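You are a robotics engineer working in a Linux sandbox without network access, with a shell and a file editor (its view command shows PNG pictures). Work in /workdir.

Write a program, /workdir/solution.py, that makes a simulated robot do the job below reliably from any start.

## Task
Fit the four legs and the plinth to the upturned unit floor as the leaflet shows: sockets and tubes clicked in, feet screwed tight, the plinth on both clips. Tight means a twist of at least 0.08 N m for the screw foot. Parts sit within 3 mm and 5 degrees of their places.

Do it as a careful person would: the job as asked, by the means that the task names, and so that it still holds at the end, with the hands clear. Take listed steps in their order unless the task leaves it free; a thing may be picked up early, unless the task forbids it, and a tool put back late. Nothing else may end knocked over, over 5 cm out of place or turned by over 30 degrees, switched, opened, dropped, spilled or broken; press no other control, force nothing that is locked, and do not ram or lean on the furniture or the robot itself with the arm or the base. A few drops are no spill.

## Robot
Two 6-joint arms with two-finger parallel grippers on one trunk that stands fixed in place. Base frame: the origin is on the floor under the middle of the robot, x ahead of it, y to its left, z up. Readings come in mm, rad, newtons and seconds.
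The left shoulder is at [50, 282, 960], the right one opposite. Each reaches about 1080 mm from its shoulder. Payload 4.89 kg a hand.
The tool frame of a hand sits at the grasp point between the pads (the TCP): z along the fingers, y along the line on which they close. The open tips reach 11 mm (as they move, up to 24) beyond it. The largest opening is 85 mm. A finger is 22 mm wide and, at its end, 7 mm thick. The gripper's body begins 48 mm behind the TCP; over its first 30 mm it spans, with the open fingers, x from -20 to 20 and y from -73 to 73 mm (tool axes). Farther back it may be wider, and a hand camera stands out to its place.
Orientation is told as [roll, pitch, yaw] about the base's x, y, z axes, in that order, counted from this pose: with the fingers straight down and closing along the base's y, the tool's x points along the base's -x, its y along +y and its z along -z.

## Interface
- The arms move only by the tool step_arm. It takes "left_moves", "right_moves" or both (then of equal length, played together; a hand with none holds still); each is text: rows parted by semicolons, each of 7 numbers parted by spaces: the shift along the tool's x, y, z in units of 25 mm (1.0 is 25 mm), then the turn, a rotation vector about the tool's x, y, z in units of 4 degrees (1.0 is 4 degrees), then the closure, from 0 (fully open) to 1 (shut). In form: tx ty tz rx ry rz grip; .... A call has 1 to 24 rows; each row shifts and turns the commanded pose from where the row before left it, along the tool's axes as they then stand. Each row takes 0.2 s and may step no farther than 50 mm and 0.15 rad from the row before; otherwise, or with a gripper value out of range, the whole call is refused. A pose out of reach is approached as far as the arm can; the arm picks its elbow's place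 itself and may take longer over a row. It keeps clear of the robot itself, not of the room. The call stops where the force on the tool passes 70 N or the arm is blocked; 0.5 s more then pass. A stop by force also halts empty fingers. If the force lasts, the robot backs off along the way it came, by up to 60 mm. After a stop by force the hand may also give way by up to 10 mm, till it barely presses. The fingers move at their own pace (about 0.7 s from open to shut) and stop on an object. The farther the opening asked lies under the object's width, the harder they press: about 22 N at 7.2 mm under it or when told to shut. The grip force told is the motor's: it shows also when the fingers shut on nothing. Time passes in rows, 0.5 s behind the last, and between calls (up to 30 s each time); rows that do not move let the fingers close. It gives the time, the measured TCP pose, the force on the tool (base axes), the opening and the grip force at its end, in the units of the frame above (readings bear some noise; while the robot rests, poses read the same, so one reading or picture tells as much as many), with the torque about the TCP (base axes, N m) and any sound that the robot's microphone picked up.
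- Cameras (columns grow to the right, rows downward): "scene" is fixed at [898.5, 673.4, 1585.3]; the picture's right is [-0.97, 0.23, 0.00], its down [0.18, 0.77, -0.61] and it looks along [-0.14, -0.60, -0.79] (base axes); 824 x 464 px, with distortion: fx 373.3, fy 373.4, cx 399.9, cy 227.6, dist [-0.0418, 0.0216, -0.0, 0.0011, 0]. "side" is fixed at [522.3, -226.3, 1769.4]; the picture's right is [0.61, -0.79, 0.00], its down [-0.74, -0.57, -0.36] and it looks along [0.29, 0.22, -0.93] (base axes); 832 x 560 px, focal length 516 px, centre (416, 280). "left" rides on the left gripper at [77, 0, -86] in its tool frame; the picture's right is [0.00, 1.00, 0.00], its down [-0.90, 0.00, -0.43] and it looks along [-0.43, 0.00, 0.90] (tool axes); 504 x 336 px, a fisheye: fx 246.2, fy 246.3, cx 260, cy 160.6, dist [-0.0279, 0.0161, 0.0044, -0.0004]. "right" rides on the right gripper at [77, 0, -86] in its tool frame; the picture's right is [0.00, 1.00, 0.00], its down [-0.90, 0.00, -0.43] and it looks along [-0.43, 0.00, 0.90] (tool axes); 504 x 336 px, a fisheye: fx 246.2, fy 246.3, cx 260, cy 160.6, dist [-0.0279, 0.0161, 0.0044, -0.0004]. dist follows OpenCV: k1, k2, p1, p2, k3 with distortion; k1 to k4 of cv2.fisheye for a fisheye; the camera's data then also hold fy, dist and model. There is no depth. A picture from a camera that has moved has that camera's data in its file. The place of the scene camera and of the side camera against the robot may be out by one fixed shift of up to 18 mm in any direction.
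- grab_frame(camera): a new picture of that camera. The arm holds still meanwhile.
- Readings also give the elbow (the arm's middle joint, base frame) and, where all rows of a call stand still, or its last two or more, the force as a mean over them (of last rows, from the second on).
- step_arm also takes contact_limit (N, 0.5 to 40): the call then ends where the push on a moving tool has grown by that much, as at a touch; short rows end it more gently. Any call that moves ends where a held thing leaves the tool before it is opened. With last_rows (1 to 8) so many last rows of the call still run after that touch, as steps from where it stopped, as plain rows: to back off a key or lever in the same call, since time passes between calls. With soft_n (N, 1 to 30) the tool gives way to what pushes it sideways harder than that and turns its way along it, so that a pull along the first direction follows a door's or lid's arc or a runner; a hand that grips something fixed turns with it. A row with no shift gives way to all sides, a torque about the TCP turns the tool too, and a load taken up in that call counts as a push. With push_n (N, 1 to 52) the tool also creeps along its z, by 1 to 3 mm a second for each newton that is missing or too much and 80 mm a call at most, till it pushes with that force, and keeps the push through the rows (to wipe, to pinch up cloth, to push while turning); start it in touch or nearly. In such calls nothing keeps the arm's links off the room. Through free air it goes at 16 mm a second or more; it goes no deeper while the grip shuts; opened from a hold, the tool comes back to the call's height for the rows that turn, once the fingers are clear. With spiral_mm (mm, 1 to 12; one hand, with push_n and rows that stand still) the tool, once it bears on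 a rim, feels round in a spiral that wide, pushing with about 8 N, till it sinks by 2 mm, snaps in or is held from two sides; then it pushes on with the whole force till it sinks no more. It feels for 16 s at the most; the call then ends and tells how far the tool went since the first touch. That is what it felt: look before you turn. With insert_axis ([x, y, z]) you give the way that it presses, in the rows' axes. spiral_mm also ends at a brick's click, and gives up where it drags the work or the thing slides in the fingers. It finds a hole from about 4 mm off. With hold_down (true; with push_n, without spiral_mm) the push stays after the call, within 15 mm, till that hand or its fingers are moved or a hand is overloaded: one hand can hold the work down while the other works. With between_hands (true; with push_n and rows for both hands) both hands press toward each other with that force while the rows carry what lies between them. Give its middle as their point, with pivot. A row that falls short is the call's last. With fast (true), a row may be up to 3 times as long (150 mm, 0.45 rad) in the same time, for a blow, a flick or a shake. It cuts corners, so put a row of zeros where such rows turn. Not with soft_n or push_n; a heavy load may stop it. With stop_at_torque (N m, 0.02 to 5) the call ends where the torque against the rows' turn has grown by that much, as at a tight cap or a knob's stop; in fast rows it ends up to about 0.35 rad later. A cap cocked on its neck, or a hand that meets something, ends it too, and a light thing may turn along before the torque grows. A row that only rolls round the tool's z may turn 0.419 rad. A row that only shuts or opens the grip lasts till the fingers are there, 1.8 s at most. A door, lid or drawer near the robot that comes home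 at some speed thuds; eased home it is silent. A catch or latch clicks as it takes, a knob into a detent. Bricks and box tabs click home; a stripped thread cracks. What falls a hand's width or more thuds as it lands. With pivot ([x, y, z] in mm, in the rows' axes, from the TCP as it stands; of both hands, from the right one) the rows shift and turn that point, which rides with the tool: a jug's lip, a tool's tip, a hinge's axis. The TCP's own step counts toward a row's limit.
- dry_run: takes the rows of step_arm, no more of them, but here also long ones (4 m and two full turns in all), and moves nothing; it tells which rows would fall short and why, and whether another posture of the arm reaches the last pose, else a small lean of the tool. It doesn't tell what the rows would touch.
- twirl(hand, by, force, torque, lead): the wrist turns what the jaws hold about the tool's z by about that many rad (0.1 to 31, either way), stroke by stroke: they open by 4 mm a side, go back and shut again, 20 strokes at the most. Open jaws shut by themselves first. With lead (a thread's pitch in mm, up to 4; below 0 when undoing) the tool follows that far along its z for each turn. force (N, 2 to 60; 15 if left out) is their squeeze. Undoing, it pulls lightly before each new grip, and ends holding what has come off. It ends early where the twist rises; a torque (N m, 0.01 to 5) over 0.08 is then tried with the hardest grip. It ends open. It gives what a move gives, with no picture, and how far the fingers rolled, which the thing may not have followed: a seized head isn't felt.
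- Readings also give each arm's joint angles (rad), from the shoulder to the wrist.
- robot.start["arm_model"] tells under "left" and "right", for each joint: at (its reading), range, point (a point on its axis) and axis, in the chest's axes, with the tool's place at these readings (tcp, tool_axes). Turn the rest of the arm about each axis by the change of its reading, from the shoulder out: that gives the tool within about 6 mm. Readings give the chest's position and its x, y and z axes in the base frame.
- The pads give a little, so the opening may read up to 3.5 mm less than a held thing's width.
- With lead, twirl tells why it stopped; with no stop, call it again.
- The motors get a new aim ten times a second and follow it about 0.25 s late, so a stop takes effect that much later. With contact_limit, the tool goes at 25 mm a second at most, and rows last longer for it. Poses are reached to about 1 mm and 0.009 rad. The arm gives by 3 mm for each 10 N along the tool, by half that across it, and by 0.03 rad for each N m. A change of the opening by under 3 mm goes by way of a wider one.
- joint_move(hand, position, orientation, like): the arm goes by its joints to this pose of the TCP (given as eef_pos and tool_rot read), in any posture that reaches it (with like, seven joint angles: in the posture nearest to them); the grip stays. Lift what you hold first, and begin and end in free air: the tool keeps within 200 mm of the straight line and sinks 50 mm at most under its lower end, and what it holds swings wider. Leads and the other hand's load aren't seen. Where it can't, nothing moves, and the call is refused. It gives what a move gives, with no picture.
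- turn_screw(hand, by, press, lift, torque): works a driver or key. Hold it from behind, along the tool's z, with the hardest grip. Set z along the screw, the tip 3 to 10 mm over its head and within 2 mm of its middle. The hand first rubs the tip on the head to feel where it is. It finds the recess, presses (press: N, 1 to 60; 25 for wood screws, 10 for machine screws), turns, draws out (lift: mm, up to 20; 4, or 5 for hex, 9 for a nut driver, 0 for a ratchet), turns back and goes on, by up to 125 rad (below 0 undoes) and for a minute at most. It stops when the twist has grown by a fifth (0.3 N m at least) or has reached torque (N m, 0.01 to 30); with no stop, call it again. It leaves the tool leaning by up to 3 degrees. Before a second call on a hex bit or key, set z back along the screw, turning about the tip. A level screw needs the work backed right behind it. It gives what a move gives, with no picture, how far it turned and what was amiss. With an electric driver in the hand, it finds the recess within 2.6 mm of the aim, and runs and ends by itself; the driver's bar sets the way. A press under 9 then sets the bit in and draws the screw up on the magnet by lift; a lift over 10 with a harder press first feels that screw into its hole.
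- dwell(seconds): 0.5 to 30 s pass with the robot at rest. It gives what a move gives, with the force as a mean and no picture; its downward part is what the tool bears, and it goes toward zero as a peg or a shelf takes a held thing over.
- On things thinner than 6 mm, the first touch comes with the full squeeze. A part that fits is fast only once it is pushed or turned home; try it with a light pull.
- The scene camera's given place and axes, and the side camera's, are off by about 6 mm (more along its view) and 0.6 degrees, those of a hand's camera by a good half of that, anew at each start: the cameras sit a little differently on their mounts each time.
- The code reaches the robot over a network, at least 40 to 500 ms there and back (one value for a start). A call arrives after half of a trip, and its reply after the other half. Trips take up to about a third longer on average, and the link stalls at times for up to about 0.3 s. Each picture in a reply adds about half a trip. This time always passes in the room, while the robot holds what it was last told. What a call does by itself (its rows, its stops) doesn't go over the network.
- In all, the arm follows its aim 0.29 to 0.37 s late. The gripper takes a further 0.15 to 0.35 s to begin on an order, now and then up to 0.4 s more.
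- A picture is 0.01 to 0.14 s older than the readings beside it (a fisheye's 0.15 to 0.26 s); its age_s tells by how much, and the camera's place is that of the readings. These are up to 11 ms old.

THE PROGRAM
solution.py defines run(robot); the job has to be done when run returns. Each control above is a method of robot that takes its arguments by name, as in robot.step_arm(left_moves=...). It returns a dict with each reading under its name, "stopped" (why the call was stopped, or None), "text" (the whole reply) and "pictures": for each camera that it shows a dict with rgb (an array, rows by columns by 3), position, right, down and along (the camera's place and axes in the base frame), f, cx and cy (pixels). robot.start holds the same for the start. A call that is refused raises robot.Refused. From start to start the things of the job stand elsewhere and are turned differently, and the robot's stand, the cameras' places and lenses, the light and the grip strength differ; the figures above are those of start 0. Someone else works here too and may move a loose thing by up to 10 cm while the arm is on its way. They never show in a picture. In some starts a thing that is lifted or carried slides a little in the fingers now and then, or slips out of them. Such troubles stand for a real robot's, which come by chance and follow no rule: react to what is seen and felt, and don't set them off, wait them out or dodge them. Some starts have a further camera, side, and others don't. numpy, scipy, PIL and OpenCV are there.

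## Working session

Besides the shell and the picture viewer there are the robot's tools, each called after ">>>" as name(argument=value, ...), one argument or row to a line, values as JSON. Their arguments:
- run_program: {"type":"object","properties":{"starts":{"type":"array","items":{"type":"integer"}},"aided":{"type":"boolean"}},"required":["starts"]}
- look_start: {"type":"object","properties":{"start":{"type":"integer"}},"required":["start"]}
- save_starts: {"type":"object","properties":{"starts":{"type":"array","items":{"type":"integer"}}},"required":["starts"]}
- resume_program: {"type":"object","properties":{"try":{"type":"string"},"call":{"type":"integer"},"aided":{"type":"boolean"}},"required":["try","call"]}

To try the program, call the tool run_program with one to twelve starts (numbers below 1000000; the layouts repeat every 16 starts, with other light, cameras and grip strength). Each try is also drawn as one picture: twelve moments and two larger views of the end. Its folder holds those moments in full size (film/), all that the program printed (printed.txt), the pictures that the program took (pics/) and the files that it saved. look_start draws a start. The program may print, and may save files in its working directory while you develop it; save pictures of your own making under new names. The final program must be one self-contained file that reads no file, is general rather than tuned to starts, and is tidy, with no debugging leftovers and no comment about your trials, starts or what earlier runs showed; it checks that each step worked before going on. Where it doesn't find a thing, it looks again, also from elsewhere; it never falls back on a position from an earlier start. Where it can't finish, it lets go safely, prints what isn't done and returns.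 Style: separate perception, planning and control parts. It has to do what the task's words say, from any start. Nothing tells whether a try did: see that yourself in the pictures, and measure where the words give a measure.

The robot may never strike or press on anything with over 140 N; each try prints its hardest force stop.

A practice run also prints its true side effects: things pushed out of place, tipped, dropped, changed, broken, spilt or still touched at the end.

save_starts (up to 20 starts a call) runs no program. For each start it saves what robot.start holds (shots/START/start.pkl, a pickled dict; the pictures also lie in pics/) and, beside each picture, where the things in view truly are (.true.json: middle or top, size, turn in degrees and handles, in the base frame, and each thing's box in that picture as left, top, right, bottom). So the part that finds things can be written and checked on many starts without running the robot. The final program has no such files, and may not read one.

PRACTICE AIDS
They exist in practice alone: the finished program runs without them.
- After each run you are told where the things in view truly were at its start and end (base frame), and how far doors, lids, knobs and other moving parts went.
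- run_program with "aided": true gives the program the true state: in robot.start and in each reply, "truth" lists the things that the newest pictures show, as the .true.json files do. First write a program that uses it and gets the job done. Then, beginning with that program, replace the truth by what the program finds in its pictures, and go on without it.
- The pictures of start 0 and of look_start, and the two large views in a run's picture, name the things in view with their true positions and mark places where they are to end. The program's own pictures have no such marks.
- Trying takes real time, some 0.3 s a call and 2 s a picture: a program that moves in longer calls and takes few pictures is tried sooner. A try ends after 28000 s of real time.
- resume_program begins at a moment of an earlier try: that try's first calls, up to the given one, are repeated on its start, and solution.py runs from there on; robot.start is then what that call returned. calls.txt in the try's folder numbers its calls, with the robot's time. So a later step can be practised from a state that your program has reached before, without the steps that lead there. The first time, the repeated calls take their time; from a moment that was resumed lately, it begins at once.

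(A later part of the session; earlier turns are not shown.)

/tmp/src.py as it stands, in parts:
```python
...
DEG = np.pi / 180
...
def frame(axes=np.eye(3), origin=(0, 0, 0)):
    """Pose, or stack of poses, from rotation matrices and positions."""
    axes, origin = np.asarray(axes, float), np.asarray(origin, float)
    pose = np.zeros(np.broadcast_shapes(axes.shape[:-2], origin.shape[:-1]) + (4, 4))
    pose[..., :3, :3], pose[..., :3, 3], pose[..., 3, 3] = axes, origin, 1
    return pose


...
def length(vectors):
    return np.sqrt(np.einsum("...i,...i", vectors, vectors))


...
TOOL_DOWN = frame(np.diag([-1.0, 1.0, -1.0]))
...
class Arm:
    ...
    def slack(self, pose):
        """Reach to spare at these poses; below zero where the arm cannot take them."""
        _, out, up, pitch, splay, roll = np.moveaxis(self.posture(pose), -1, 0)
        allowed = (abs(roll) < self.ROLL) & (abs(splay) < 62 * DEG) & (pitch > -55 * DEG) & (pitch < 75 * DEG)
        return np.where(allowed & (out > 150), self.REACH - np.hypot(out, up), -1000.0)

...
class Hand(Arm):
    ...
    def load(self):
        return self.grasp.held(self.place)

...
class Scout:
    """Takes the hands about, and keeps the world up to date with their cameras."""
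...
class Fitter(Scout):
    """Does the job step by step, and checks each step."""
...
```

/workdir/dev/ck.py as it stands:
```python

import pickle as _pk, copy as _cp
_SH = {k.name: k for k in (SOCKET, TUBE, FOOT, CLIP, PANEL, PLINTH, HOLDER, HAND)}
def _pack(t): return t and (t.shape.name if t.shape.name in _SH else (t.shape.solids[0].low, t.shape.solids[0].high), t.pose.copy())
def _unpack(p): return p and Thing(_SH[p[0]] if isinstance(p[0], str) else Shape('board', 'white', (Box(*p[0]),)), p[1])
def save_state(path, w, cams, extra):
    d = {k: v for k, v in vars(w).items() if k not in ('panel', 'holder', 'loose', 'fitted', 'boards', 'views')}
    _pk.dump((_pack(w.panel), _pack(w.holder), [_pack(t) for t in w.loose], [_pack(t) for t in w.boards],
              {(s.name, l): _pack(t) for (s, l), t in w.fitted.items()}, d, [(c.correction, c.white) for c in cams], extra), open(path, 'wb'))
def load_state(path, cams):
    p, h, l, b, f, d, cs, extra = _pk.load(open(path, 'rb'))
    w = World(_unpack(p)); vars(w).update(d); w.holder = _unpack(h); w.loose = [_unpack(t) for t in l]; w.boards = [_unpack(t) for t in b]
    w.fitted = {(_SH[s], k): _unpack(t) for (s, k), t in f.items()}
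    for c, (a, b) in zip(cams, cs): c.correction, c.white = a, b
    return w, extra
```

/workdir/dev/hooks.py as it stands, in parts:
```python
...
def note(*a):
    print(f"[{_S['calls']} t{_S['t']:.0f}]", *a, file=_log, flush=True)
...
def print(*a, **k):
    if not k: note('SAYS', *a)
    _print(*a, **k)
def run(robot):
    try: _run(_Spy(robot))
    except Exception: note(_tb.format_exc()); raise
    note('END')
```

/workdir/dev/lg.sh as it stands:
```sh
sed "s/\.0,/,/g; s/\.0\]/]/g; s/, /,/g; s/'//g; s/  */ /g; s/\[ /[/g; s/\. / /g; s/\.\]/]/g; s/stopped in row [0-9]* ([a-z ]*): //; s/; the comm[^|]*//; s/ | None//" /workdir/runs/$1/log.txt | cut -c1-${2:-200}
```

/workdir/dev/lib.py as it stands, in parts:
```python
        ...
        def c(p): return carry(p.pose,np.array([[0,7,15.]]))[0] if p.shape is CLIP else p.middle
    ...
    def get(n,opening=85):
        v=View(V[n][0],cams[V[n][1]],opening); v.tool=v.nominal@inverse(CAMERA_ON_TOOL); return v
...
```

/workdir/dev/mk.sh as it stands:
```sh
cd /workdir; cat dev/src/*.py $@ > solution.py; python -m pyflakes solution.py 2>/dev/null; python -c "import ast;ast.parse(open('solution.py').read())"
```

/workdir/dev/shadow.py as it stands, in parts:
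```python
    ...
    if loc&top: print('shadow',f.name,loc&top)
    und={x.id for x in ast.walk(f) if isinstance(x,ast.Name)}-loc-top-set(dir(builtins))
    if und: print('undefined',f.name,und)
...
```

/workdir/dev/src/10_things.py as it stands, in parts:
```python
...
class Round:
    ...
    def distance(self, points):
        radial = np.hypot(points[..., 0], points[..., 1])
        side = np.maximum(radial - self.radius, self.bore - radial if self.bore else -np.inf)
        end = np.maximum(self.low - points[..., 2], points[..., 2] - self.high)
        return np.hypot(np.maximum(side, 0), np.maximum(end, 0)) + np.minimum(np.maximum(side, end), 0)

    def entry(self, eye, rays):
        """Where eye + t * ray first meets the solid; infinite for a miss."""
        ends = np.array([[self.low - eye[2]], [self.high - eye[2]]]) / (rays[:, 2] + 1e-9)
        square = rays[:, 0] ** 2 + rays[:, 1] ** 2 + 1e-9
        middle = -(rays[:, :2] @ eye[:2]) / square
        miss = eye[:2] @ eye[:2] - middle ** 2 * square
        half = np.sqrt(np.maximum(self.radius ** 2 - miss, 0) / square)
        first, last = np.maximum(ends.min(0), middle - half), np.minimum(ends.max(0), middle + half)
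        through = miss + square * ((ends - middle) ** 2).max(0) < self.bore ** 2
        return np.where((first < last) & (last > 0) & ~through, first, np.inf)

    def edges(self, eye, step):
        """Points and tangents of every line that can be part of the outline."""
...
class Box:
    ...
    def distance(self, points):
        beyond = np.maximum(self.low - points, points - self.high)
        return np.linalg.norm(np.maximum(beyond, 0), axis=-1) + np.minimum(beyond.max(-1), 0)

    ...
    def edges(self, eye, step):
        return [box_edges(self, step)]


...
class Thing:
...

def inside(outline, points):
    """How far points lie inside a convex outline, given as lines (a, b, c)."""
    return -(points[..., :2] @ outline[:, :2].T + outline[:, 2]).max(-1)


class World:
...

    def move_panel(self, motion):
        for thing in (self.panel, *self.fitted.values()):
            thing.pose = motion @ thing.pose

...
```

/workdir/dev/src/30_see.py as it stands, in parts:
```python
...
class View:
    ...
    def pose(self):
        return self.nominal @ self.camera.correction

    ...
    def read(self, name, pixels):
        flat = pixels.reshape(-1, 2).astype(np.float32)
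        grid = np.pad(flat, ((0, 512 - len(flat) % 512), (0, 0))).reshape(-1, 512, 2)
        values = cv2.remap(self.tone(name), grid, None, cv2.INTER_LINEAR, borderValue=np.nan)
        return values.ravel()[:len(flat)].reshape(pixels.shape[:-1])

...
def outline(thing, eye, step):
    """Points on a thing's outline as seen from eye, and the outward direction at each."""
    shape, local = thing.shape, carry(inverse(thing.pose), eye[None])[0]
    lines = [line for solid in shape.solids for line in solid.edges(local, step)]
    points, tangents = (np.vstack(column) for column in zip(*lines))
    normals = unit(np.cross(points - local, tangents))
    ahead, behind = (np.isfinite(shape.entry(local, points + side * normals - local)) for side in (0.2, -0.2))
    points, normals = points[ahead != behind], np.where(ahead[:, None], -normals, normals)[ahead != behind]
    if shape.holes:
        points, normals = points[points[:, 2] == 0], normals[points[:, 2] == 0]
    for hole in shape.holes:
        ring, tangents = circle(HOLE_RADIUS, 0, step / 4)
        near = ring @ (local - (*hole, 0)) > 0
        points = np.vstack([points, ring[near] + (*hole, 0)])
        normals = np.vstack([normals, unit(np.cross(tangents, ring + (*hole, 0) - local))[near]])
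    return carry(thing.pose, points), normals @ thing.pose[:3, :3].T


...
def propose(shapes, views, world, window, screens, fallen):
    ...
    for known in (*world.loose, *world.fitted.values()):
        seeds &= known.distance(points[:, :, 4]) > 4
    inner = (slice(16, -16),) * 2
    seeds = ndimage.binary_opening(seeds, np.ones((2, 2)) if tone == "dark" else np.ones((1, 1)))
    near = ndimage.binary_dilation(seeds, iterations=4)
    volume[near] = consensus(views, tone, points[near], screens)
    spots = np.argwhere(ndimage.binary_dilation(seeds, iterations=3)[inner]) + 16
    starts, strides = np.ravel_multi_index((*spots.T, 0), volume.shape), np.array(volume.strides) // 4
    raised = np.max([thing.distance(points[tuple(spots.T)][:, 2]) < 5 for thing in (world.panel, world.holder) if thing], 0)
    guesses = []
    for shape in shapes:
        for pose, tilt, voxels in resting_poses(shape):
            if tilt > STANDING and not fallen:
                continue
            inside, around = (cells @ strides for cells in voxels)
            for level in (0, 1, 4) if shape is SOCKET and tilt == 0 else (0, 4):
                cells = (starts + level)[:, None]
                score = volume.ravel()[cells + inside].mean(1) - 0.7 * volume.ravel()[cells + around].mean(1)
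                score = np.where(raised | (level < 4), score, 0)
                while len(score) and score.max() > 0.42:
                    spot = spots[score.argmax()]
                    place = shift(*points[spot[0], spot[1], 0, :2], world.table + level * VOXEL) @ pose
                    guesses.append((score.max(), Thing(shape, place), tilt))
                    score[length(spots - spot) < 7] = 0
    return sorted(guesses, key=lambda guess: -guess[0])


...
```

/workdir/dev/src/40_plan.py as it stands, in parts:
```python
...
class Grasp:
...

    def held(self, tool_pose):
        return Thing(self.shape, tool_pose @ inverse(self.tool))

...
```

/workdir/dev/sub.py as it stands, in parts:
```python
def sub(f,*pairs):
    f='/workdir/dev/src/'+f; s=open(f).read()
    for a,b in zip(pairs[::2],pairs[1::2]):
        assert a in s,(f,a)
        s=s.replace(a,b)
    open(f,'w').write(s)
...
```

```bash
cd /workdir; sed -i "s/^used=/top-={'shape','leg'}; used=/; s/-set(dir(builtins))/-set(dir(builtins))-{'refusal','trouble'}/" dev/shadow.py; cat > /tmp/e.py <<'E'
exec(open('/workdir/dev/sub.py').read())
sub('10_things.py','through = miss','hollow = miss','& ~through','& ~hollow','def inside(outline, points):','def inside(border, points):','convex outline, given as lines','convex border, given as lines','outline[:, :2].T + outline[:, 2]','border[:, :2].T + border[:, 2]',
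'def move_panel(self, motion):','def move_panel(self, moved):','thing.pose = motion @ thing.pose','thing.pose = moved @ thing.pose')
sub('30_see.py','lines = [line for solid in shape.solids for line in solid.edges(local, step)]','lines = [edge for solid in shape.solids for edge in solid.edges(local, step)]',
'    raised = np.max([thing.distance(points[tuple(spots.T)][:, 2]) < 5 for thing in (world.panel, world.holder) if thing], 0)',
'    over_board = np.max([board.distance(points[tuple(spots.T)][:, 2]) < 5 for board in (world.panel, world.holder) if board], 0)',
'inside, around = (cells','body, margin = (cells','cells + inside]','cells + body]','cells + around]','cells + margin]','np.where(raised |','np.where(over_board |')
sub('40_plan.py','''    def held(self, tool_pose):
        return Thing(self.shape, tool_pose @''','''    def held(self, place):
        return Thing(self.shape, place @''')
s=open('/workdir/dev/hooks.py').read().replace("except Exception: note(_tb.format_exc()); raise","except Exception: note('CRASH', _tb.format_exc())"); open('/workdir/dev/hooks.py','w').write(s)
E
python /tmp/e.py; python dev/shadow.py; cat > dev/mock.py <<'E'
"""control-flow smoke test: ideal kinematics, perception stubbed, random failures"""
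import sys,os
os.makedirs('/tmp/mock',exist_ok=True); os.chdir('/tmp/mock')
exec(open('/workdir/dev/t4.py').read().split("if __name__")[0])
S=int(sys.argv[1]); P=float(sys.argv[2]); rng=np.random.default_rng(int(sys.argv[3]) if len(sys.argv)>3 else 0)
log,T,st=pickle.load(open(f'/workdir/runs/010_start{S}/survey.pkl','rb'))
class Mock:
    class Refused(Exception): pass
    def __init__(s):
        s.start=dict(st,pictures={}); s.r=dict(st); s.n=0; s.pics={h:[p for g,p,w in log if g==h] for h in ('left','right')}; s.k={'left':0,'right':0}
        s.pose={h:frame(Rotation.from_euler('xyz',st[h+'_tool_rot']).as_matrix(),st[h+'_eef_pos'])@TOOL_DOWN for h in s.pics}; s.t=0
    def step_arm(s,**k):
        s.r=dict(s.r,stopped=None,heard=None,text='')
        for h in s.pose:
            if h+'_moves' not in k: continue
            rows=np.array([[float(x) for x in r.split()] for r in k[h+'_moves'].split(';')]); assert len(rows)<=24; s.t+=.2*len(rows)+.7
            for r in rows:
                assert length(r[:3])<=2 and (length(r[3:6])*4*DEG<=.15 or length(r[3:5])<1e-2 and abs(r[5])*4*DEG<.419),r
                s.pose[h]=s.pose[h]@frame(Rotation.from_rotvec(r[3:6]*4*DEG).as_matrix(),r[:3]*25)
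            w=85*(1-rows[-1,6]); s.r[h+'_width']=w+12*any(abs(w+12-x)<.1 for x in (46,37,56,16,58,42))
            if 'push_n' in k: s.r.update(stopped='sank',heard='snap' if rng.random()>3*P else None)
            if 'stop_at_torque' in k and rng.random()<.5: s.r['stopped']='torque'
            s.r[h+'_eef_pos']=s.pose[h][:3,3]; s.r[h+'_tool_rot']=Rotation.from_matrix((s.pose[h]@TOOL_DOWN)[:3,:3]).as_euler('xyz')
            if F.hands[h=='right'].slack(s.pose[h])<-3: print('OUT OF REACH',h,s.pose[h][:3,3])
        if rng.random()<P/3 and F.world and F.world.work_area is not None: s.r['heard']='thud'
        s.r['t']=s.t; return s.r
    def grab_frame(s,camera):
        s.k[camera]+=1; return {'pictures':{camera:s.pics[camera][(s.k[camera]-1)%len(s.pics[camera])]}}
exec(open('/workdir/dev/hooks.py').read())
_sv=Scout.survey
def survey(s):
    global follow_part,gone_parts,follow_panel,seek_panel,follow_held,follow_plinth,find_on_leg,find_tongue,share_in_view,find_parts
    _sv(s); print('survey',len(s.world.loose)); known=list(s.world.loose)
    follow_part=lambda *a: rng.random()>P; gone_parts=lambda *a: []; follow_panel=lambda *a: rng.random()>P; seek_panel=lambda *a: True
    follow_held=follow_plinth=lambda p,*a: p.pose; share_in_view=lambda *a: 0
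    find_on_leg=lambda k,l,v,w: w.fitted.get((k,l)); find_tongue=lambda c,*a: (c.pose,1)
    la=Scout.look_again
    def again(s,p):
        keep=list(s.world.loose); la(s,p); s.world.loose=keep
    Scout.look_again=again; find_parts=lambda *a: []
Scout.survey=survey
_i=Fitter.__init__
def init(s,r): global F; F=s; _i(s,r)
Fitter.__init__=init
m=Mock(); t0=time.time(); run(m); print(f'sim {m.t:.0f}s cpu {time.time()-t0:.0f}s', _S['calls'])
E
(python dev/mock.py 0 0 > /tmp/m1.txt 2>&1; grep -A12 CRASH /tmp/mock/log.txt | tail -8; tail -8 /tmp/m1.txt)
```

```text
unused set() []
long lines [786, 899, 1814]
survey 15
Setback: a foot turns without coming tight
Done: the four legs and the plinth are fitted.
sim 1293s cpu 31s 802
```

```bash
cd /workdir; for a in "14 0.06 1" "2 0.1 2" "8 0.05 3"; do python dev/mock.py $a > /tmp/m1.txt 2>&1; grep -A22 CRASH /tmp/mock/log.txt | tail -7; cut -c1-150 /tmp/m1.txt | sed 's/[0-9]*//g' | sort | uniq -c | sort -rn | head -12; done
```

```text
     26 Setback: heard a thud
      5 Setback: the panel is not where it was
      2 Setback: a foot turns without coming tight
      1 survey 
      1 sim s cpu s 
      1 Setback: things round the tube are no longer as they were
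      1 Setback: the tube did not click in
      1 Setback: the socket did not click in
      1 Done: the four legs and the plinth are fitted.
     52 Setback: heard a thud
      4 Setback: the tube did not click in
      3 Setback: the panel is not where it was
      1 survey 
      1 sim s cpu s 
      1 Setback: things round the tube are no longer as they were
      1 Setback: things round the plinth are no longer as they were
      1 Setback: things round the foot are no longer as they were
      1 Setback: the socket did not click in
      1 Setback: a foot turns without coming tight
      1 Done: the four legs and the plinth are fitted.
     11 Setback: heard a thud
      4 Setback: the tube did not click in
      2 Setback: things round the foot are no longer as they were
      1 survey 
      1 sim s cpu s 
      1 Setback: things round the tube are no longer as they were
      1 Setback: the socket did not click in
      1 Setback: the panel is not where it was
      1 Done: the four legs and the plinth are fitted.
```

```bash
cd /workdir; bash dev/mk.sh dev/ck.py dev/hooks.py
```

```text
(no output)
```

>>> run_program(
  starts=[0,2,3,5,8,11,12,13,14,15],
  aided=true,
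)

```text
start 0: the program ran to its end; ended at 1533 s after 840 calls; force stops 0; side effects: none; picture: runs/015_start0/film.png
truly, at the start (base frame, mm): unit floor panel middle [835.0, 85.0, 731.0], turned -97.0 degrees; plinth clip middle [927.0, -158.0, 735.0], turned -134.0 degrees; plinth clip middle [919.0, -269.0, 735.0], turned 164.0 degrees; sage plinth middle [810.0, -351.0, 796.0], turned -180.0 degrees; leg socket middle [745.0, 458.0, 741.0], turned 5.0 degrees; leg socket middle [893.0, 445.0, 741.0], turned -141.0 degrees; leg socket middle [634.0, 196.0, 741.0], turned 84.0 degrees; leg socket middle [785.0, 305.0, 747.0], turned -90.0 degrees; leg tube middle [916.0, 292.0, 782.0], turned 166.0 degrees; leg tube middle [914.0, 364.0, 782.0], turned 7.0 degrees; leg tube middle [618.0, 313.0, 782.0], turned 9.0 degrees; leg tube middle [979.0, 444.0, 782.0], turned -141.0 degrees; screw foot middle [665.0, -151.0, 741.0], turned 100.0 degrees; screw foot middle [679.0, -273.0, 741.0], turned -56.0 degrees; screw foot middle [753.0, -150.0, 741.0], turned -27.0 degrees; screw foot middle [799.0, -270.0, 741.0], turned 62.0 degrees
truly, at the end (base frame, mm): unit floor panel middle [815.0, 73.0, 731.0], turned -105.0 degrees; plinth clip middle [915.0, 144.0, 785.0], turned -105.0 degrees; plinth clip middle [865.0, -39.0, 785.0], turned -105.0 degrees; sage plinth middle [923.0, 45.0, 810.0], turned -105.0 degrees; leg socket middle [720.0, 0.0, 749.0], turned -50.0 degrees; leg socket middle [770.0, 184.0, 749.0], turned 168.0 degrees; leg socket middle [909.0, 146.0, 749.0], turned 26.0 degrees; leg socket middle [859.0, -37.0, 749.0], turned -164.0 degrees; leg tube middle [721.0, 0.0, 808.0], turned 141.0 degrees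; leg tube middle [770.0, 184.0, 808.0], turned -28.0 degrees; leg tube middle [909.0, 146.0, 808.0], turned -49.0 degrees; leg tube middle [859.0, -38.0, 808.0], turned 134.0 degrees; screw foot middle [909.0, 146.0, 869.0], turned 73.0 degrees; screw foot middle [858.0, -38.0, 869.0], turned -41.0 degrees; screw foot middle [770.0, 183.0, 869.0], turned -28.0 degrees; screw foot middle [721.0, 0.0, 872.0], turned -30.0 degrees
Done: the four legs and the plinth are fitted.

start 2: the program ran to its end; ended at 1485 s after 552 calls; force stops 0; side effects: none; picture: runs/015_start2/film.png
truly, at the start (base frame, mm): unit floor panel middle [823.0, 24.0, 731.0], turned -90.0 degrees; plinth clip middle [859.0, -189.0, 735.0], turned 107.0 degrees; plinth clip middle [958.0, -287.0, 735.0], turned 92.0 degrees; sage plinth middle [810.0, -351.0, 796.0], turned -180.0 degrees; leg socket middle [692.0, 463.0, 741.0], turned 105.0 degrees; leg socket middle [634.0, 323.0, 741.0], turned 45.0 degrees; leg socket middle [784.0, 453.0, 742.0], turned 1.0 degrees; leg socket middle [840.0, 249.0, 741.0], turned 93.0 degrees; leg tube middle [1101.0, 232.0, 782.0], turned -128.0 degrees; leg tube middle [629.0, 182.0, 782.0], turned -91.0 degrees; leg tube middle [971.0, 370.0, 782.0], turned 150.0 degrees; leg tube middle [1084.0, 420.0, 782.0], turned 137.0 degrees; screw foot middle [630.0, 32.0, 741.0], turned 4.0 degrees; screw foot middle [692.0, -275.0, 741.0], turned -53.0 degrees; screw foot middle [718.0, -184.0, 741.0], turned 69.0 degrees; screw foot middle [792.0, -290.0, 741.0], turned -86.0 degrees
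truly, at the end (base frame, mm): unit floor panel middle [802.0, 22.0, 731.0], turned -96.0 degrees; plinth clip middle [859.0, -189.0, 735.0], turned 107.0 degrees; plinth clip middle [958.0, -287.0, 735.0], turned 92.0 degrees; sage plinth middle [810.0, -351.0, 796.0], turned -180.0 degrees; leg socket middle [863.0, -79.0, 750.0], turned -10.0 degrees; leg socket middle [721.0, -65.0, 749.0], turned 56.0 degrees; leg socket middle [740.0, 124.0, 749.0], turned -179.0 degrees; leg socket middle [883.0, 110.0, 749.0], turned 76.0 degrees; leg tube middle [1101.0, 232.0, 782.0], turned -128.0 degrees; leg tube middle [629.0, 182.0, 782.0], turned -91.0 degrees; leg tube middle [971.0, 370.0, 782.0], turned 150.0 degrees; leg tube middle [1084.0, 420.0, 782.0], turned 137.0 degrees; screw foot middle [630.0, 32.0, 741.0], turned 4.0 degrees; screw foot middle [692.0, -275.0, 741.0], turned -53.0 degrees; screw foot middle [718.0, -184.0, 741.0], turned 69.0 degrees; screw foot middle [792.0, -290.0, 741.0], turned -86.0 degrees
Setback: the socket did not click in
Setback: things round the tube are no longer as they were
Setback: things round the tube are no longer as they were
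Setback: things round the tube are no longer as they were
Setback: things round the tube are no longer as they were
Setback: things round the tube are no longer as they were
Setback: things round the tube are no longer as they were
Setback: things round the tube are no longer as they were
Setback: things round the tube are no longer as they were
Setback: things round the tube are no longer as they were
Setback: things round the tube are no longer as they were
Not done: fit the tube of leg 1; fit the tube of leg 2; fit the tube of leg 3; fit the tube of leg 4; fit the clip of leg 1; fit the clip of leg 2; fit the foot of leg 1; tighten the foot of leg 1; turn the clip of leg 1 outward; fit the foot of leg 2; tighten the foot of leg 2; turn the clip of leg 2 outward; fit the foot of leg 3; tighten the foot of leg 3; fit the foot of leg 4; tighten the foot of leg 4; hang the plinth on its clips; check the finished work

start 3: the program ran to its end; ended at 1246 s after 675 calls; force stops 0; side effects: none; picture: runs/015_start3/film.png
truly, at the start (base frame, mm): unit floor panel middle [714.0, -29.0, 731.0], turned -88.0 degrees; plinth clip middle [822.0, -276.0, 735.0], turned 68.0 degrees; plinth clip middle [780.0, -387.0, 735.0], turned -106.0 degrees; sage plinth middle [710.0, -451.0, 796.0], turned -180.0 degrees; leg socket middle [593.0, 367.0, 741.0], turned -108.0 degrees; leg socket middle [595.0, 205.0, 747.0], turned -90.0 degrees; leg socket middle [689.0, 374.0, 741.0], turned -154.0 degrees; leg socket middle [739.0, 252.0, 741.0], turned -98.0 degrees; leg tube middle [945.0, 113.0, 782.0], turned -155.0 degrees; leg tube middle [767.0, 322.0, 782.0], turned 5.0 degrees; leg tube middle [821.0, 195.0, 782.0], turned -46.0 degrees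; leg tube middle [931.0, 355.0, 782.0], turned -171.0 degrees; screw foot middle [681.0, -290.0, 741.0], turned -114.0 degrees; screw foot middle [575.0, -293.0, 741.0], turned -13.0 degrees; screw foot middle [527.0, -212.0, 741.0], turned -83.0 degrees; screw foot middle [691.0, -382.0, 741.0], turned -74.0 degrees
truly, at the end (base frame, mm): unit floor panel middle [714.0, -29.0, 731.0], turned -88.0 degrees; plinth clip middle [796.0, -122.0, 785.0], turned -88.0 degrees; plinth clip middle [789.0, 69.0, 785.0], turned -88.0 degrees; sage plinth middle [827.0, -26.0, 810.0], turned -88.0 degrees; leg socket middle [789.0, -122.0, 749.0], turned 154.0 degrees; leg socket middle [783.0, 68.0, 749.0], turned -142.0 degrees; leg socket middle [646.0, -126.0, 749.0], turned 47.0 degrees; leg socket middle [639.0, 63.0, 749.0], turned -24.0 degrees; leg tube middle [639.0, 63.0, 808.0], turned -102.0 degrees; leg tube middle [789.0, -122.0, 808.0], turned -67.0 degrees; leg tube middle [783.0, 68.0, 808.0], turned -96.0 degrees; leg tube middle [646.0, -126.0, 808.0], turned 40.0 degrees; screw foot middle [646.0, -126.0, 869.0], turned 155.0 degrees; screw foot middle [782.0, 68.0, 869.0], turned -33.0 degrees; screw foot middle [789.0, -122.0, 869.0], turned -126.0 degrees; screw foot middle [639.0, 63.0, 869.0], turned 28.0 degrees
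Done: the four legs and the plinth are fitted.

start 5: the program ran to its end; ended at 1499 s after 824 calls; force stops 0; side effects: none; picture: runs/015_start5/film.png
truly, at the start (base frame, mm): unit floor panel middle [760.0, 0.0, 731.0], turned -90.0 degrees; plinth clip middle [605.0, -315.0, 735.0], turned -167.0 degrees; plinth clip middle [904.0, -338.0, 735.0], turned -91.0 degrees; sage plinth middle [760.0, -401.0, 796.0], turned -180.0 degrees; leg socket middle [996.0, 174.0, 741.0], turned 87.0 degrees; leg socket middle [725.0, 406.0, 741.0], turned -122.0 degrees; leg socket middle [986.0, 346.0, 741.0], turned -176.0 degrees; leg socket middle [899.0, 301.0, 741.0], turned -95.0 degrees; leg tube middle [572.0, 210.0, 782.0], turned 113.0 degrees; leg tube middle [830.0, 214.0, 782.0], turned 19.0 degrees; leg tube middle [1044.0, 428.0, 782.0], turned -91.0 degrees; leg tube middle [838.0, 403.0, 782.0], turned 81.0 degrees; screw foot middle [602.0, -201.0, 741.0], turned -100.0 degrees; screw foot middle [720.0, -296.0, 741.0], turned 155.0 degrees; screw foot middle [705.0, -204.0, 741.0], turned 174.0 degrees; screw foot middle [872.0, -254.0, 741.0], turned -127.0 degrees
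truly, at the end (base frame, mm): unit floor panel middle [760.0, 0.0, 731.0], turned -90.0 degrees; plinth clip middle [838.0, -95.0, 785.0], turned -90.0 degrees; plinth clip middle [839.0, 95.0, 785.0], turned -90.0 degrees; sage plinth middle [872.0, 1.0, 810.0], turned -90.0 degrees; leg socket middle [688.0, -95.0, 749.0], turned 67.0 degrees; leg socket middle [832.0, -95.0, 749.0], turned 75.0 degrees; leg socket middle [688.0, 95.0, 749.0], turned 80.0 degrees; leg socket middle [832.0, 95.0, 749.0], turned -164.0 degrees; leg tube middle [832.0, 95.0, 808.0], turned 53.0 degrees; leg tube middle [688.0, 95.0, 808.0], turned -77.0 degrees; leg tube middle [688.0, -95.0, 808.0], turned -122.0 degrees; leg tube middle [832.0, -95.0, 808.0], turned -8.0 degrees; screw foot middle [832.0, 95.0, 869.0], turned -131.0 degrees; screw foot middle [832.0, -95.0, 869.0], turned 112.0 degrees; screw foot middle [688.0, 95.0, 869.0], turned 114.0 degrees; screw foot middle [688.0, -94.0, 869.0], turned -94.0 degrees
Setback: things round the socket are no longer as they were
Setback: things round the foot are no longer as they were
Done: the four legs and the plinth are fitted.

start 8: the program ran to its end; ended at 1657 s after 901 calls; force stops 0; side effects: none; picture: runs/015_start8/film.png
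truly, at the start (base frame, mm): unit floor panel middle [818.0, -28.0, 731.0], turned -84.0 degrees; plinth clip middle [911.0, -281.0, 735.0], turned -129.0 degrees; plinth clip middle [927.0, -365.0, 735.0], turned -82.0 degrees; sage plinth middle [810.0, -451.0, 796.0], turned -180.0 degrees; leg socket middle [655.0, 363.0, 741.0], turned -78.0 degrees; leg socket middle [695.0, 205.0, 747.0], turned -90.0 degrees; leg socket middle [785.0, 390.0, 741.0], turned 117.0 degrees; leg socket middle [1031.0, 164.0, 741.0], turned -149.0 degrees; leg tube middle [613.0, -11.0, 782.0], turned -102.0 degrees; leg tube middle [868.0, 179.0, 782.0], turned 23.0 degrees; leg tube middle [887.0, 310.0, 782.0], turned 171.0 degrees; leg tube middle [1085.0, 256.0, 782.0], turned -70.0 degrees; screw foot middle [799.0, -263.0, 741.0], turned 92.0 degrees; screw foot middle [719.0, -317.0, 741.0], turned 12.0 degrees; screw foot middle [616.0, -253.0, 741.0], turned -118.0 degrees; screw foot middle [820.0, -343.0, 741.0], turned -99.0 degrees
truly, at the end (base frame, mm): unit floor panel middle [796.0, -25.0, 731.0], turned -91.0 degrees; plinth clip middle [876.0, 69.0, 785.0], turned -91.0 degrees; plinth clip middle [874.0, -121.0, 785.0], turned -91.0 degrees; sage plinth middle [909.0, -27.0, 810.0], turned -91.0 degrees; leg socket middle [869.0, 69.0, 749.0], turned -149.0 degrees; leg socket middle [867.0, -121.0, 749.0], turned 180.0 degrees; leg socket middle [723.0, -119.0, 749.0], turned -126.0 degrees; leg socket middle [725.0, 71.0, 749.0], turned -153.0 degrees; leg tube middle [867.0, -121.0, 808.0], turned -178.0 degrees; leg tube middle [723.0, -119.0, 808.0], turned 154.0 degrees; leg tube middle [869.0, 69.0, 808.0], turned 110.0 degrees; leg tube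 middle [725.0, 71.0, 808.0], turned -81.0 degrees; screw foot middle [723.0, -119.0, 869.0], turned -93.0 degrees; screw foot middle [869.0, 69.0, 869.0], turned 0.0 degrees; screw foot middle [868.0, -121.0, 869.0], turned -170.0 degrees; screw foot middle [725.0, 71.0, 872.0], turned -177.0 degrees
Setback: a foot turns without coming tight
Setback: things round the foot are no longer as they were
Done: the four legs and the plinth are fitted.

start 11: the program ran to its end; ended at 2432 s after 1196 calls; force stops 0; side effects: none; picture: runs/015_start11/film.png
truly, at the start (base frame, mm): unit floor panel middle [779.0, -14.0, 731.0], turned -90.0 degrees; plinth clip middle [877.0, -225.0, 735.0], turned 89.0 degrees; plinth clip middle [798.0, -337.0, 735.0], turned 179.0 degrees; sage plinth middle [810.0, -401.0, 796.0], turned -180.0 degrees; leg socket middle [789.0, 197.0, 741.0], turned 103.0 degrees; leg socket middle [693.0, 199.0, 741.0], turned 168.0 degrees; leg socket middle [909.0, 441.0, 741.0], turned -131.0 degrees; leg socket middle [855.0, 326.0, 741.0], turned -89.0 degrees; leg tube middle [980.0, 43.0, 784.0], turned -5.0 degrees; leg tube middle [883.0, 188.0, 782.0], turned -179.0 degrees; leg tube middle [992.0, 147.0, 782.0], turned 49.0 degrees; leg tube middle [949.0, 217.0, 782.0], turned -89.0 degrees; screw foot middle [690.0, -209.0, 741.0], turned -90.0 degrees; screw foot middle [668.0, -310.0, 741.0], turned 37.0 degrees; screw foot middle [938.0, -341.0, 741.0], turned -83.0 degrees; screw foot middle [801.0, -259.0, 741.0], turned -175.0 degrees
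truly, at the end (base frame, mm): unit floor panel middle [778.0, -14.0, 731.0], turned -90.0 degrees; plinth clip middle [857.0, -109.0, 785.0], turned -90.0 degrees; plinth clip middle [856.0, 81.0, 785.0], turned -90.0 degrees; sage plinth middle [890.0, -13.0, 810.0], turned -90.0 degrees; leg socket middle [706.0, 80.0, 749.0], turned 45.0 degrees; leg socket middle [850.0, -109.0, 749.0], turned 169.0 degrees; leg socket middle [850.0, 81.0, 749.0], turned 158.0 degrees; leg socket middle [706.0, -110.0, 749.0], turned -127.0 degrees; leg tube middle [706.0, 81.0, 808.0], turned -74.0 degrees; leg tube middle [849.0, 81.0, 808.0], turned 126.0 degrees; leg tube middle [706.0, -110.0, 808.0], turned 8.0 degrees; leg tube middle [850.0, -109.0, 808.0], turned 178.0 degrees; screw foot middle [849.0, 81.0, 869.0], turned -114.0 degrees; screw foot middle [850.0, -109.0, 869.0], turned -20.0 degrees; screw foot middle [706.0, 81.0, 869.0], turned -99.0 degrees; screw foot middle [706.0, -110.0, 869.0], turned -175.0 degrees
Setback: things round the tube are no longer as they were
Setback: things round the tube are no longer as they were
Setback: things round the tube are no longer as they were
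Setback: things round the plinth are no longer as they were
Done: the four legs and the plinth are fitted.

start 12: the program ran to its end; ended at 1620 s after 874 calls; force stops 0; side effects: none; picture: runs/015_start12/film.png
truly, at the start (base frame, mm): unit floor panel middle [810.0, 0.0, 731.0], turned -90.0 degrees; plinth clip middle [880.0, -206.0, 735.0], turned -84.0 degrees; plinth clip middle [614.0, -134.0, 735.0], turned 13.0 degrees; sage plinth middle [810.0, -401.0, 796.0], turned -180.0 degrees; leg socket middle [884.0, 343.0, 741.0], turned -122.0 degrees; leg socket middle [818.0, 440.0, 741.0], turned 144.0 degrees; leg socket middle [897.0, 251.0, 741.0], turned 104.0 degrees; leg socket middle [785.0, 255.0, 747.0], turned -90.0 degrees; leg tube middle [1000.0, 167.0, 782.0], turned -34.0 degrees; leg tube middle [671.0, 421.0, 782.0], turned 127.0 degrees; leg tube middle [995.0, 41.0, 782.0], turned 39.0 degrees; leg tube middle [918.0, 427.0, 782.0], turned -19.0 degrees; screw foot middle [727.0, -235.0, 741.0], turned 118.0 degrees; screw foot middle [627.0, -263.0, 741.0], turned 82.0 degrees; screw foot middle [753.0, -340.0, 741.0], turned 172.0 degrees; screw foot middle [884.0, -297.0, 741.0], turned -19.0 degrees
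truly, at the end (base frame, mm): unit floor panel middle [798.0, -7.0, 731.0], turned -94.0 degrees; plinth clip middle [884.0, 82.0, 785.0], turned -95.0 degrees; plinth clip middle [869.0, -108.0, 785.0], turned -95.0 degrees; sage plinth middle [910.0, -16.0, 810.0], turned -95.0 degrees; leg socket middle [862.0, -107.0, 749.0], turned 175.0 degrees; leg socket middle [734.0, 94.0, 749.0], turned 179.0 degrees; leg socket middle [719.0, -96.0, 749.0], turned 88.0 degrees; leg socket middle [877.0, 82.0, 749.0], turned -150.0 degrees; leg tube middle [733.0, 93.0, 808.0], turned 29.0 degrees; leg tube middle [877.0, 82.0, 808.0], turned 55.0 degrees; leg tube middle [719.0, -96.0, 808.0], turned 47.0 degrees; leg tube middle [862.0, -107.0, 808.0], turned -90.0 degrees; screw foot middle [862.0, -107.0, 869.0], turned 93.0 degrees; screw foot middle [877.0, 82.0, 869.0], turned 63.0 degrees; screw foot middle [719.0, -95.0, 870.0], turned -121.0 degrees; screw foot middle [733.0, 93.0, 869.0], turned 78.0 degrees
Done: the four legs and the plinth are fitted.

start 13: the program ran to its end; ended at 1915 s after 989 calls; force stops 0; side effects: none; picture: runs/015_start13/film.png
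truly, at the start (base frame, mm): unit floor panel middle [760.0, 100.0, 731.0], turned -90.0 degrees; plinth clip middle [887.0, -146.0, 735.0], turned 45.0 degrees; plinth clip middle [849.0, -238.0, 735.0], turned -160.0 degrees; sage plinth middle [760.0, -301.0, 796.0], turned -180.0 degrees; leg socket middle [618.0, 518.0, 741.0], turned -52.0 degrees; leg socket middle [645.0, 355.0, 747.0], turned -90.0 degrees; leg socket middle [975.0, 357.0, 741.0], turned 145.0 degrees; leg socket middle [725.0, 518.0, 741.0], turned -75.0 degrees; leg tube middle [585.0, 179.0, 783.0], turned 103.0 degrees; leg tube middle [830.0, 346.0, 782.0], turned 175.0 degrees; leg tube middle [793.0, 442.0, 782.0], turned 162.0 degrees; leg tube middle [893.0, 458.0, 782.0], turned -170.0 degrees; screw foot middle [636.0, -118.0, 741.0], turned -34.0 degrees; screw foot middle [666.0, -220.0, 741.0], turned -73.0 degrees; screw foot middle [788.0, -110.0, 741.0], turned -99.0 degrees; screw foot middle [750.0, -214.0, 741.0], turned -86.0 degrees
truly, at the end (base frame, mm): unit floor panel middle [760.0, 93.0, 731.0], turned -91.0 degrees; plinth clip middle [837.0, -3.0, 785.0], turned -90.0 degrees; plinth clip middle [840.0, 187.0, 785.0], turned -91.0 degrees; sage plinth middle [873.0, 93.0, 810.0], turned -91.0 degrees; leg socket middle [834.0, 187.0, 749.0], turned -124.0 degrees; leg socket middle [831.0, -3.0, 749.0], turned 131.0 degrees; leg socket middle [687.0, 0.0, 749.0], turned -83.0 degrees; leg socket middle [690.0, 189.0, 749.0], turned -38.0 degrees; leg tube middle [834.0, 187.0, 808.0], turned 60.0 degrees; leg tube middle [690.0, 190.0, 808.0], turned -129.0 degrees; leg tube middle [830.0, -3.0, 808.0], turned 84.0 degrees; leg tube middle [686.0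, 0.0, 808.0], turned -40.0 degrees; screw foot middle [834.0, 187.0, 869.0], turned -44.0 degrees; screw foot middle [830.0, -3.0, 869.0], turned -86.0 degrees; screw foot middle [690.0, 190.0, 869.0], turned -9.0 degrees; screw foot middle [686.0, 0.0, 870.0], turned 97.0 degrees
Setback: the socket did not click in
Setback: a foot turns without coming tight
Done: the four legs and the plinth are fitted.

start 14: the program ran to its end; ended at 1452 s after 770 calls; force stops 0; side effects: none; picture: runs/015_start14/film.png
truly, at the start (base frame, mm): unit floor panel middle [725.0, 17.0, 731.0], turned -178.0 degrees; plinth clip middle [804.0, -202.0, 735.0], turned 8.0 degrees; plinth clip middle [827.0, -313.0, 735.0], turned 171.0 degrees; sage plinth middle [760.0, -401.0, 796.0], turned -180.0 degrees; leg socket middle [645.0, 345.0, 747.0], turned -90.0 degrees; leg socket middle [572.0, 225.0, 741.0], turned 112.0 degrees; leg socket middle [721.0, 411.0, 741.0], turned -171.0 degrees; leg socket middle [1084.0, 181.0, 741.0], turned 27.0 degrees; leg tube middle [809.0, 303.0, 782.0], turned 106.0 degrees; leg tube middle [974.0, 73.0, 782.0], turned 5.0 degrees; leg tube middle [966.0, 154.0, 782.0], turned -18.0 degrees; leg tube middle [816.0, 395.0, 782.0], turned -178.0 degrees; screw foot middle [605.0, -204.0, 741.0], turned 23.0 degrees; screw foot middle [629.0, -330.0, 741.0], turned 60.0 degrees; screw foot middle [725.0, -215.0, 741.0], turned -82.0 degrees; screw foot middle [731.0, -330.0, 741.0], turned -61.0 degrees
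truly, at the end (base frame, mm): unit floor panel middle [724.0, 17.0, 731.0], turned -178.0 degrees; plinth clip middle [638.0, -63.0, 785.0], turned -126.0 degrees; plinth clip middle [823.0, -58.0, 785.0], turned -177.0 degrees; sage plinth middle [760.0, -401.0, 796.0], turned -180.0 degrees; leg socket middle [822.0, -50.0, 749.0], turned -162.0 degrees; leg socket middle [633.0, -59.0, 749.0], turned 96.0 degrees; leg socket middle [816.0, 93.0, 749.0], turned 175.0 degrees; leg socket middle [626.0, 85.0, 749.0], turned 18.0 degrees; leg tube middle [633.0, -59.0, 808.0], turned 68.0 degrees; leg tube middle [627.0, 85.0, 808.0], turned 5.0 degrees; leg tube middle [817.0, 93.0, 808.0], turned -17.0 degrees; leg tube middle [822.0, -50.0, 808.0], turned 108.0 degrees; screw foot middle [822.0, -50.0, 869.0], turned -3.0 degrees; screw foot middle [629.0, -330.0, 741.0], turned 60.0 degrees; screw foot middle [725.0, -215.0, 741.0], turned -82.0 degrees; screw foot middle [731.0, -330.0, 741.0], turned -61.0 degrees
Setback: the place for the tube is not free
solution.py:928: RuntimeWarning: All-NaN slice encountered
  top = np.nanmedian([view.sample("r", carry(part.pose, circle(9, 42, 5)[0])) for view in facing])
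Setback: the left hand falls short
Not done: turn the clip of leg 1 outward; fit the foot of leg 3; tighten the foot of leg 3; fit the foot of leg 2; tighten the foot of leg 2; turn the clip of leg 2 outward; fit the foot of leg 4; tighten the foot of leg 4; hang the plinth on its clips; check the finished work

start 15: the program ran to its end; ended at 1783 s after 869 calls; force stops 0; side effects: none; picture: runs/015_start15/film.png
truly, at the start (base frame, mm): unit floor panel middle [760.0, 0.0, 731.0], turned -90.0 degrees; plinth clip middle [826.0, -225.0, 735.0], turned 37.0 degrees; plinth clip middle [581.0, -339.0, 735.0], turned -6.0 degrees; sage plinth middle [760.0, -401.0, 796.0], turned -180.0 degrees; leg socket middle [583.0, 290.0, 741.0], turned 75.0 degrees; leg socket middle [647.0, 439.0, 741.0], turned -38.0 degrees; leg socket middle [796.0, 292.0, 741.0], turned -73.0 degrees; leg socket middle [995.0, 249.0, 741.0], turned -83.0 degrees; leg tube middle [973.0, 119.0, 782.0], turned -55.0 degrees; leg tube middle [909.0, 196.0, 782.0], turned 112.0 degrees; leg tube middle [971.0, 54.0, 782.0], turned 15.0 degrees; leg tube middle [901.0, 396.0, 782.0], turned -63.0 degrees; screw foot middle [616.0, -209.0, 741.0], turned 172.0 degrees; screw foot middle [657.0, -306.0, 741.0], turned -88.0 degrees; screw foot middle [723.0, -212.0, 741.0], turned 155.0 degrees; screw foot middle [804.0, -329.0, 741.0], turned -119.0 degrees
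truly, at the end (base frame, mm): unit floor panel middle [759.0, 0.0, 731.0], turned -90.0 degrees; plinth clip middle [838.0, 95.0, 785.0], turned -90.0 degrees; plinth clip middle [838.0, -95.0, 785.0], turned -90.0 degrees; sage plinth middle [872.0, 0.0, 810.0], turned -90.0 degrees; leg socket middle [688.0, 95.0, 749.0], turned -128.0 degrees; leg socket middle [832.0, 95.0, 749.0], turned -120.0 degrees; leg socket middle [831.0, -95.0, 749.0], turned -179.0 degrees; leg socket middle [687.0, -95.0, 749.0], turned -50.0 degrees; leg tube middle [687.0, 95.0, 808.0], turned 136.0 degrees; leg tube middle [831.0, -95.0, 808.0], turned -14.0 degrees; leg tube middle [687.0, -95.0, 808.0], turned 84.0 degrees; leg tube middle [832.0, 95.0, 808.0], turned -140.0 degrees; screw foot middle [832.0, 95.0, 869.0], turned 141.0 degrees; screw foot middle [831.0, -95.0, 869.0], turned -151.0 degrees; screw foot middle [687.0, 95.0, 869.0], turned 1.0 degrees; screw foot middle [687.0, -95.0, 869.0], turned -29.0 degrees
Setback: things round the socket are no longer as they were
Setback: the tube did not click in
Setback: a foot turns without coming tight
Done: the four legs and the plinth are fitted.
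```

```bash
cd /workdir; for s in 0 8 13 15; do echo "== $s"; bash dev/lg.sh 015_start$s 120 | awk '/STEP tighten/{p=1;printf "\n%s: ",$0;next} /STEP/{p=0} p&&/stroke/{if(!h){h=1}; gsub(/np.float64/,""); printf "%s%s ",$5,($6=="True"?"T":""); last=$(NF-1)" "$NF} p&&/SAYS/{printf "[%s]",last}' | sed 's/STEP tighten the foot of//'; echo; done; for s in 0 12 13; do bash dev/lg.sh 015_start$s 700 | grep FINAL | grep -o "f\[[^ ]* [^ ]* [^ ]*" | tr '\n' ' '; echo; done
```

```text
== 0

[303 t533]  leg 1: 3T 165 2T 164 165 165 165T 20 35 165 165 1T 20 35 6T 20 35 1T 20 34 1T 20 0T 
[507 t926]  leg 2: 270 270 5T 270 51T 20 35 269 2T 20 35 1T 20 35 270 1T 20 5T 
[679 t1231]  leg 3: 270 270 270 270T 20 2T 
[740 t1340]  leg 4: 0T 271 2T 3T 270 270 1T 20 0T 
== 8

[318 t559]  leg 2: 270 270 270 270 269 269 270 270 3T 20 [right 0]
[415 t764]  leg 2: 269 1T 20 35 270 1T 20 0T 
[574 t1066]  leg 1: 5T 3T 270 270 1T 270 270 1T 20 1T 
[719 t1317]  leg 4: 270 270 270 270 269 270 1T 20 1T 
[800 t1457]  leg 3: 0T 270 1T 270 270 2T 20 0T 
== 13

[316 t576]  leg 1: 271 1T 270 22T 270 1T 20 35 7T 20 0T 
[581 t1070]  leg 2: 270 270 1T 270 270 269T 20 0T 
[741 t1372]  leg 3: 270 270 270 270 269 1T 20 2T 
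[817 t1510]  leg 4: 3T 144T 270 5T 270 270 270 270 270 270 270 [right 0]
[914 t1739]  leg 4: 8T 20 25T 
== 15

[329 t675]  leg 1: 270 270 1T 270 269T 20 35 0T 20 0T 
[470 t953]  leg 2: 48T 0T 270 270 270 270 1T 20 35 270 270 270 270 [right 0]
[582 t1198]  leg 2: 270 270 0T 20 0T 
[688 t1413]  leg 3: 270 3T 149T 270 270 270 6T 19 0T 
[765 t1554]  leg 4: 2T 270 270 270 270 270 2T 20 2T 
f[0.2 -0.1 -1 f[0.4 0.1 -1 f[1.1 -1.7 -1 f[-0.2 0.1 2 
f[0.3 -1.2 -1 f[0.7 0.6 -1 f[-0.2 0.2 -1 f[-1.7 -0.7 0 
f[-0.2 -0.3 -1 f[-0.3 0.3 -1 f[-0.7 -0.4 0 f[-0.8 0.3 -1 
```

```bash
cd /workdir; bash dev/lg.sh 015_start2 130 | grep -B7 -A4 "did not click" | grep -v onleg; bash dev/lg.sh 015_start2 130 | grep -B3 -m2 "no longer"; echo; bash dev/lg.sh 015_start11 110 | grep -B2  "no longer"; echo; for s in 5 8 15; do bash dev/lg.sh 015_start$s 110 | grep -B1 "no longer"; done
```

```text
[82 t179] PICK socket [784 454 740] T14 left lean 8 cost 0.7 open 62.0
[85 t187] see True socket [784 454 740] err[0.2 0.8 -1.6] T14/13
[88 t192] see True socket [785 457 741] err[0.7 3.8 -1.2] T14/13
[92 t198] see True socket [785 455 743] err[1.2 2 1.1] T13/13
[98 t209] panel True panel [823 24 730] err[-0.1 0 -0.5] T0/0 dyaw0.2
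[98 t209] held socket [750 119 783] err[2.9 0.7 0.7] T0/16 -> [3.8 1.4 -4.8] T7/16
[100 t230] press [740.3 112 782.1] [2.6 -1.6 8.7] 45.6
[101 t232] SAYS Setback: the socket did not click in
[113 t262] panel True panel [823 24 730] err[-0.1 0 -0.5] T0/0 dyaw0.2
[113 t262] checked panel [823 24 730] err[-0.1 0 -0.5] T0/0 dyaw0.2 s0 s1
[185 t434] STEP fit the tube of leg 1
[185 t434] PICK tube [629 181 784] T0 left lean 8 cost 0.7 open 53.0
[188 t443] see False tube [629 181 784] err[0.1 -0.7 2.3] T0/0
[188 t443] SAYS Setback: things round the tube are no longer as they were
--
[220 t536] STEP fit the tube of leg 1
[220 t536] PICK tube [629 181 781] T0 left lean 8 cost 0.7 open 53.0
[223 t545] see False tube [629 181 781] err[0.1 -0.9 -0.6] T0/0
[223 t545] SAYS Setback: things round the tube are no longer as they were

[129 t241] see True tube [883 187 781] err[0.2 -1.1 -1.3] T1/0
[132 t244] see False tube [883 187 781] err[0.2 -1.1 -1.3] T1/0
[132 t244] SAYS Setback: things round the tube are no longer as they were
--
[202 t404] PICK tube [884 187 781] T2 left lean 24 cost 1.1 open 53.0
[207 t420] see False tube [884 187 781] err[1 -0.8 -0.7] T2/0
[207 t420] SAYS Setback: things round the tube are no longer as they were
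--
[240 t506] PICK tube [883 188 782] T0 left lean 24 cost 1.1 open 53.0
[243 t516] see False tube [883 188 782] err[0.3 0.4 0.1] T0/0
[243 t516] SAYS Setback: things round the tube are no longer as they were
--
[1091 t2193] PICK plinth [808 -411 795] T0 right lean 24 cost 2.2 open 32.0
[1095 t2200] see False plinth [808 -407 795] err[-1.7 -5.6 -1.2] T0/0 dyaw1.4
[1095 t2200] SAYS Setback: things round the plinth are no longer as they were

[64 t117] see False socket [726 406 740] err[1.1 0.2 -0.7] T27/27
[64 t117] SAYS Setback: things round the socket are no longer as they were
--
[295 t518] see False foot [602 -201 740] err[0 0.5 -1.2] T1/0
[295 t518] SAYS Setback: things round the foot are no longer as they were
[533 t977] see False foot [719 -316 740] err[-29.8 46.3 -1.1] T1/0
[533 t977] SAYS Setback: things round the foot are no longer as they were
[87 t170] see False socket [583 290 741] err[-0 0.1 -0.3] T25/27
[87 t170] SAYS Setback: things round the socket are no longer as they were
```

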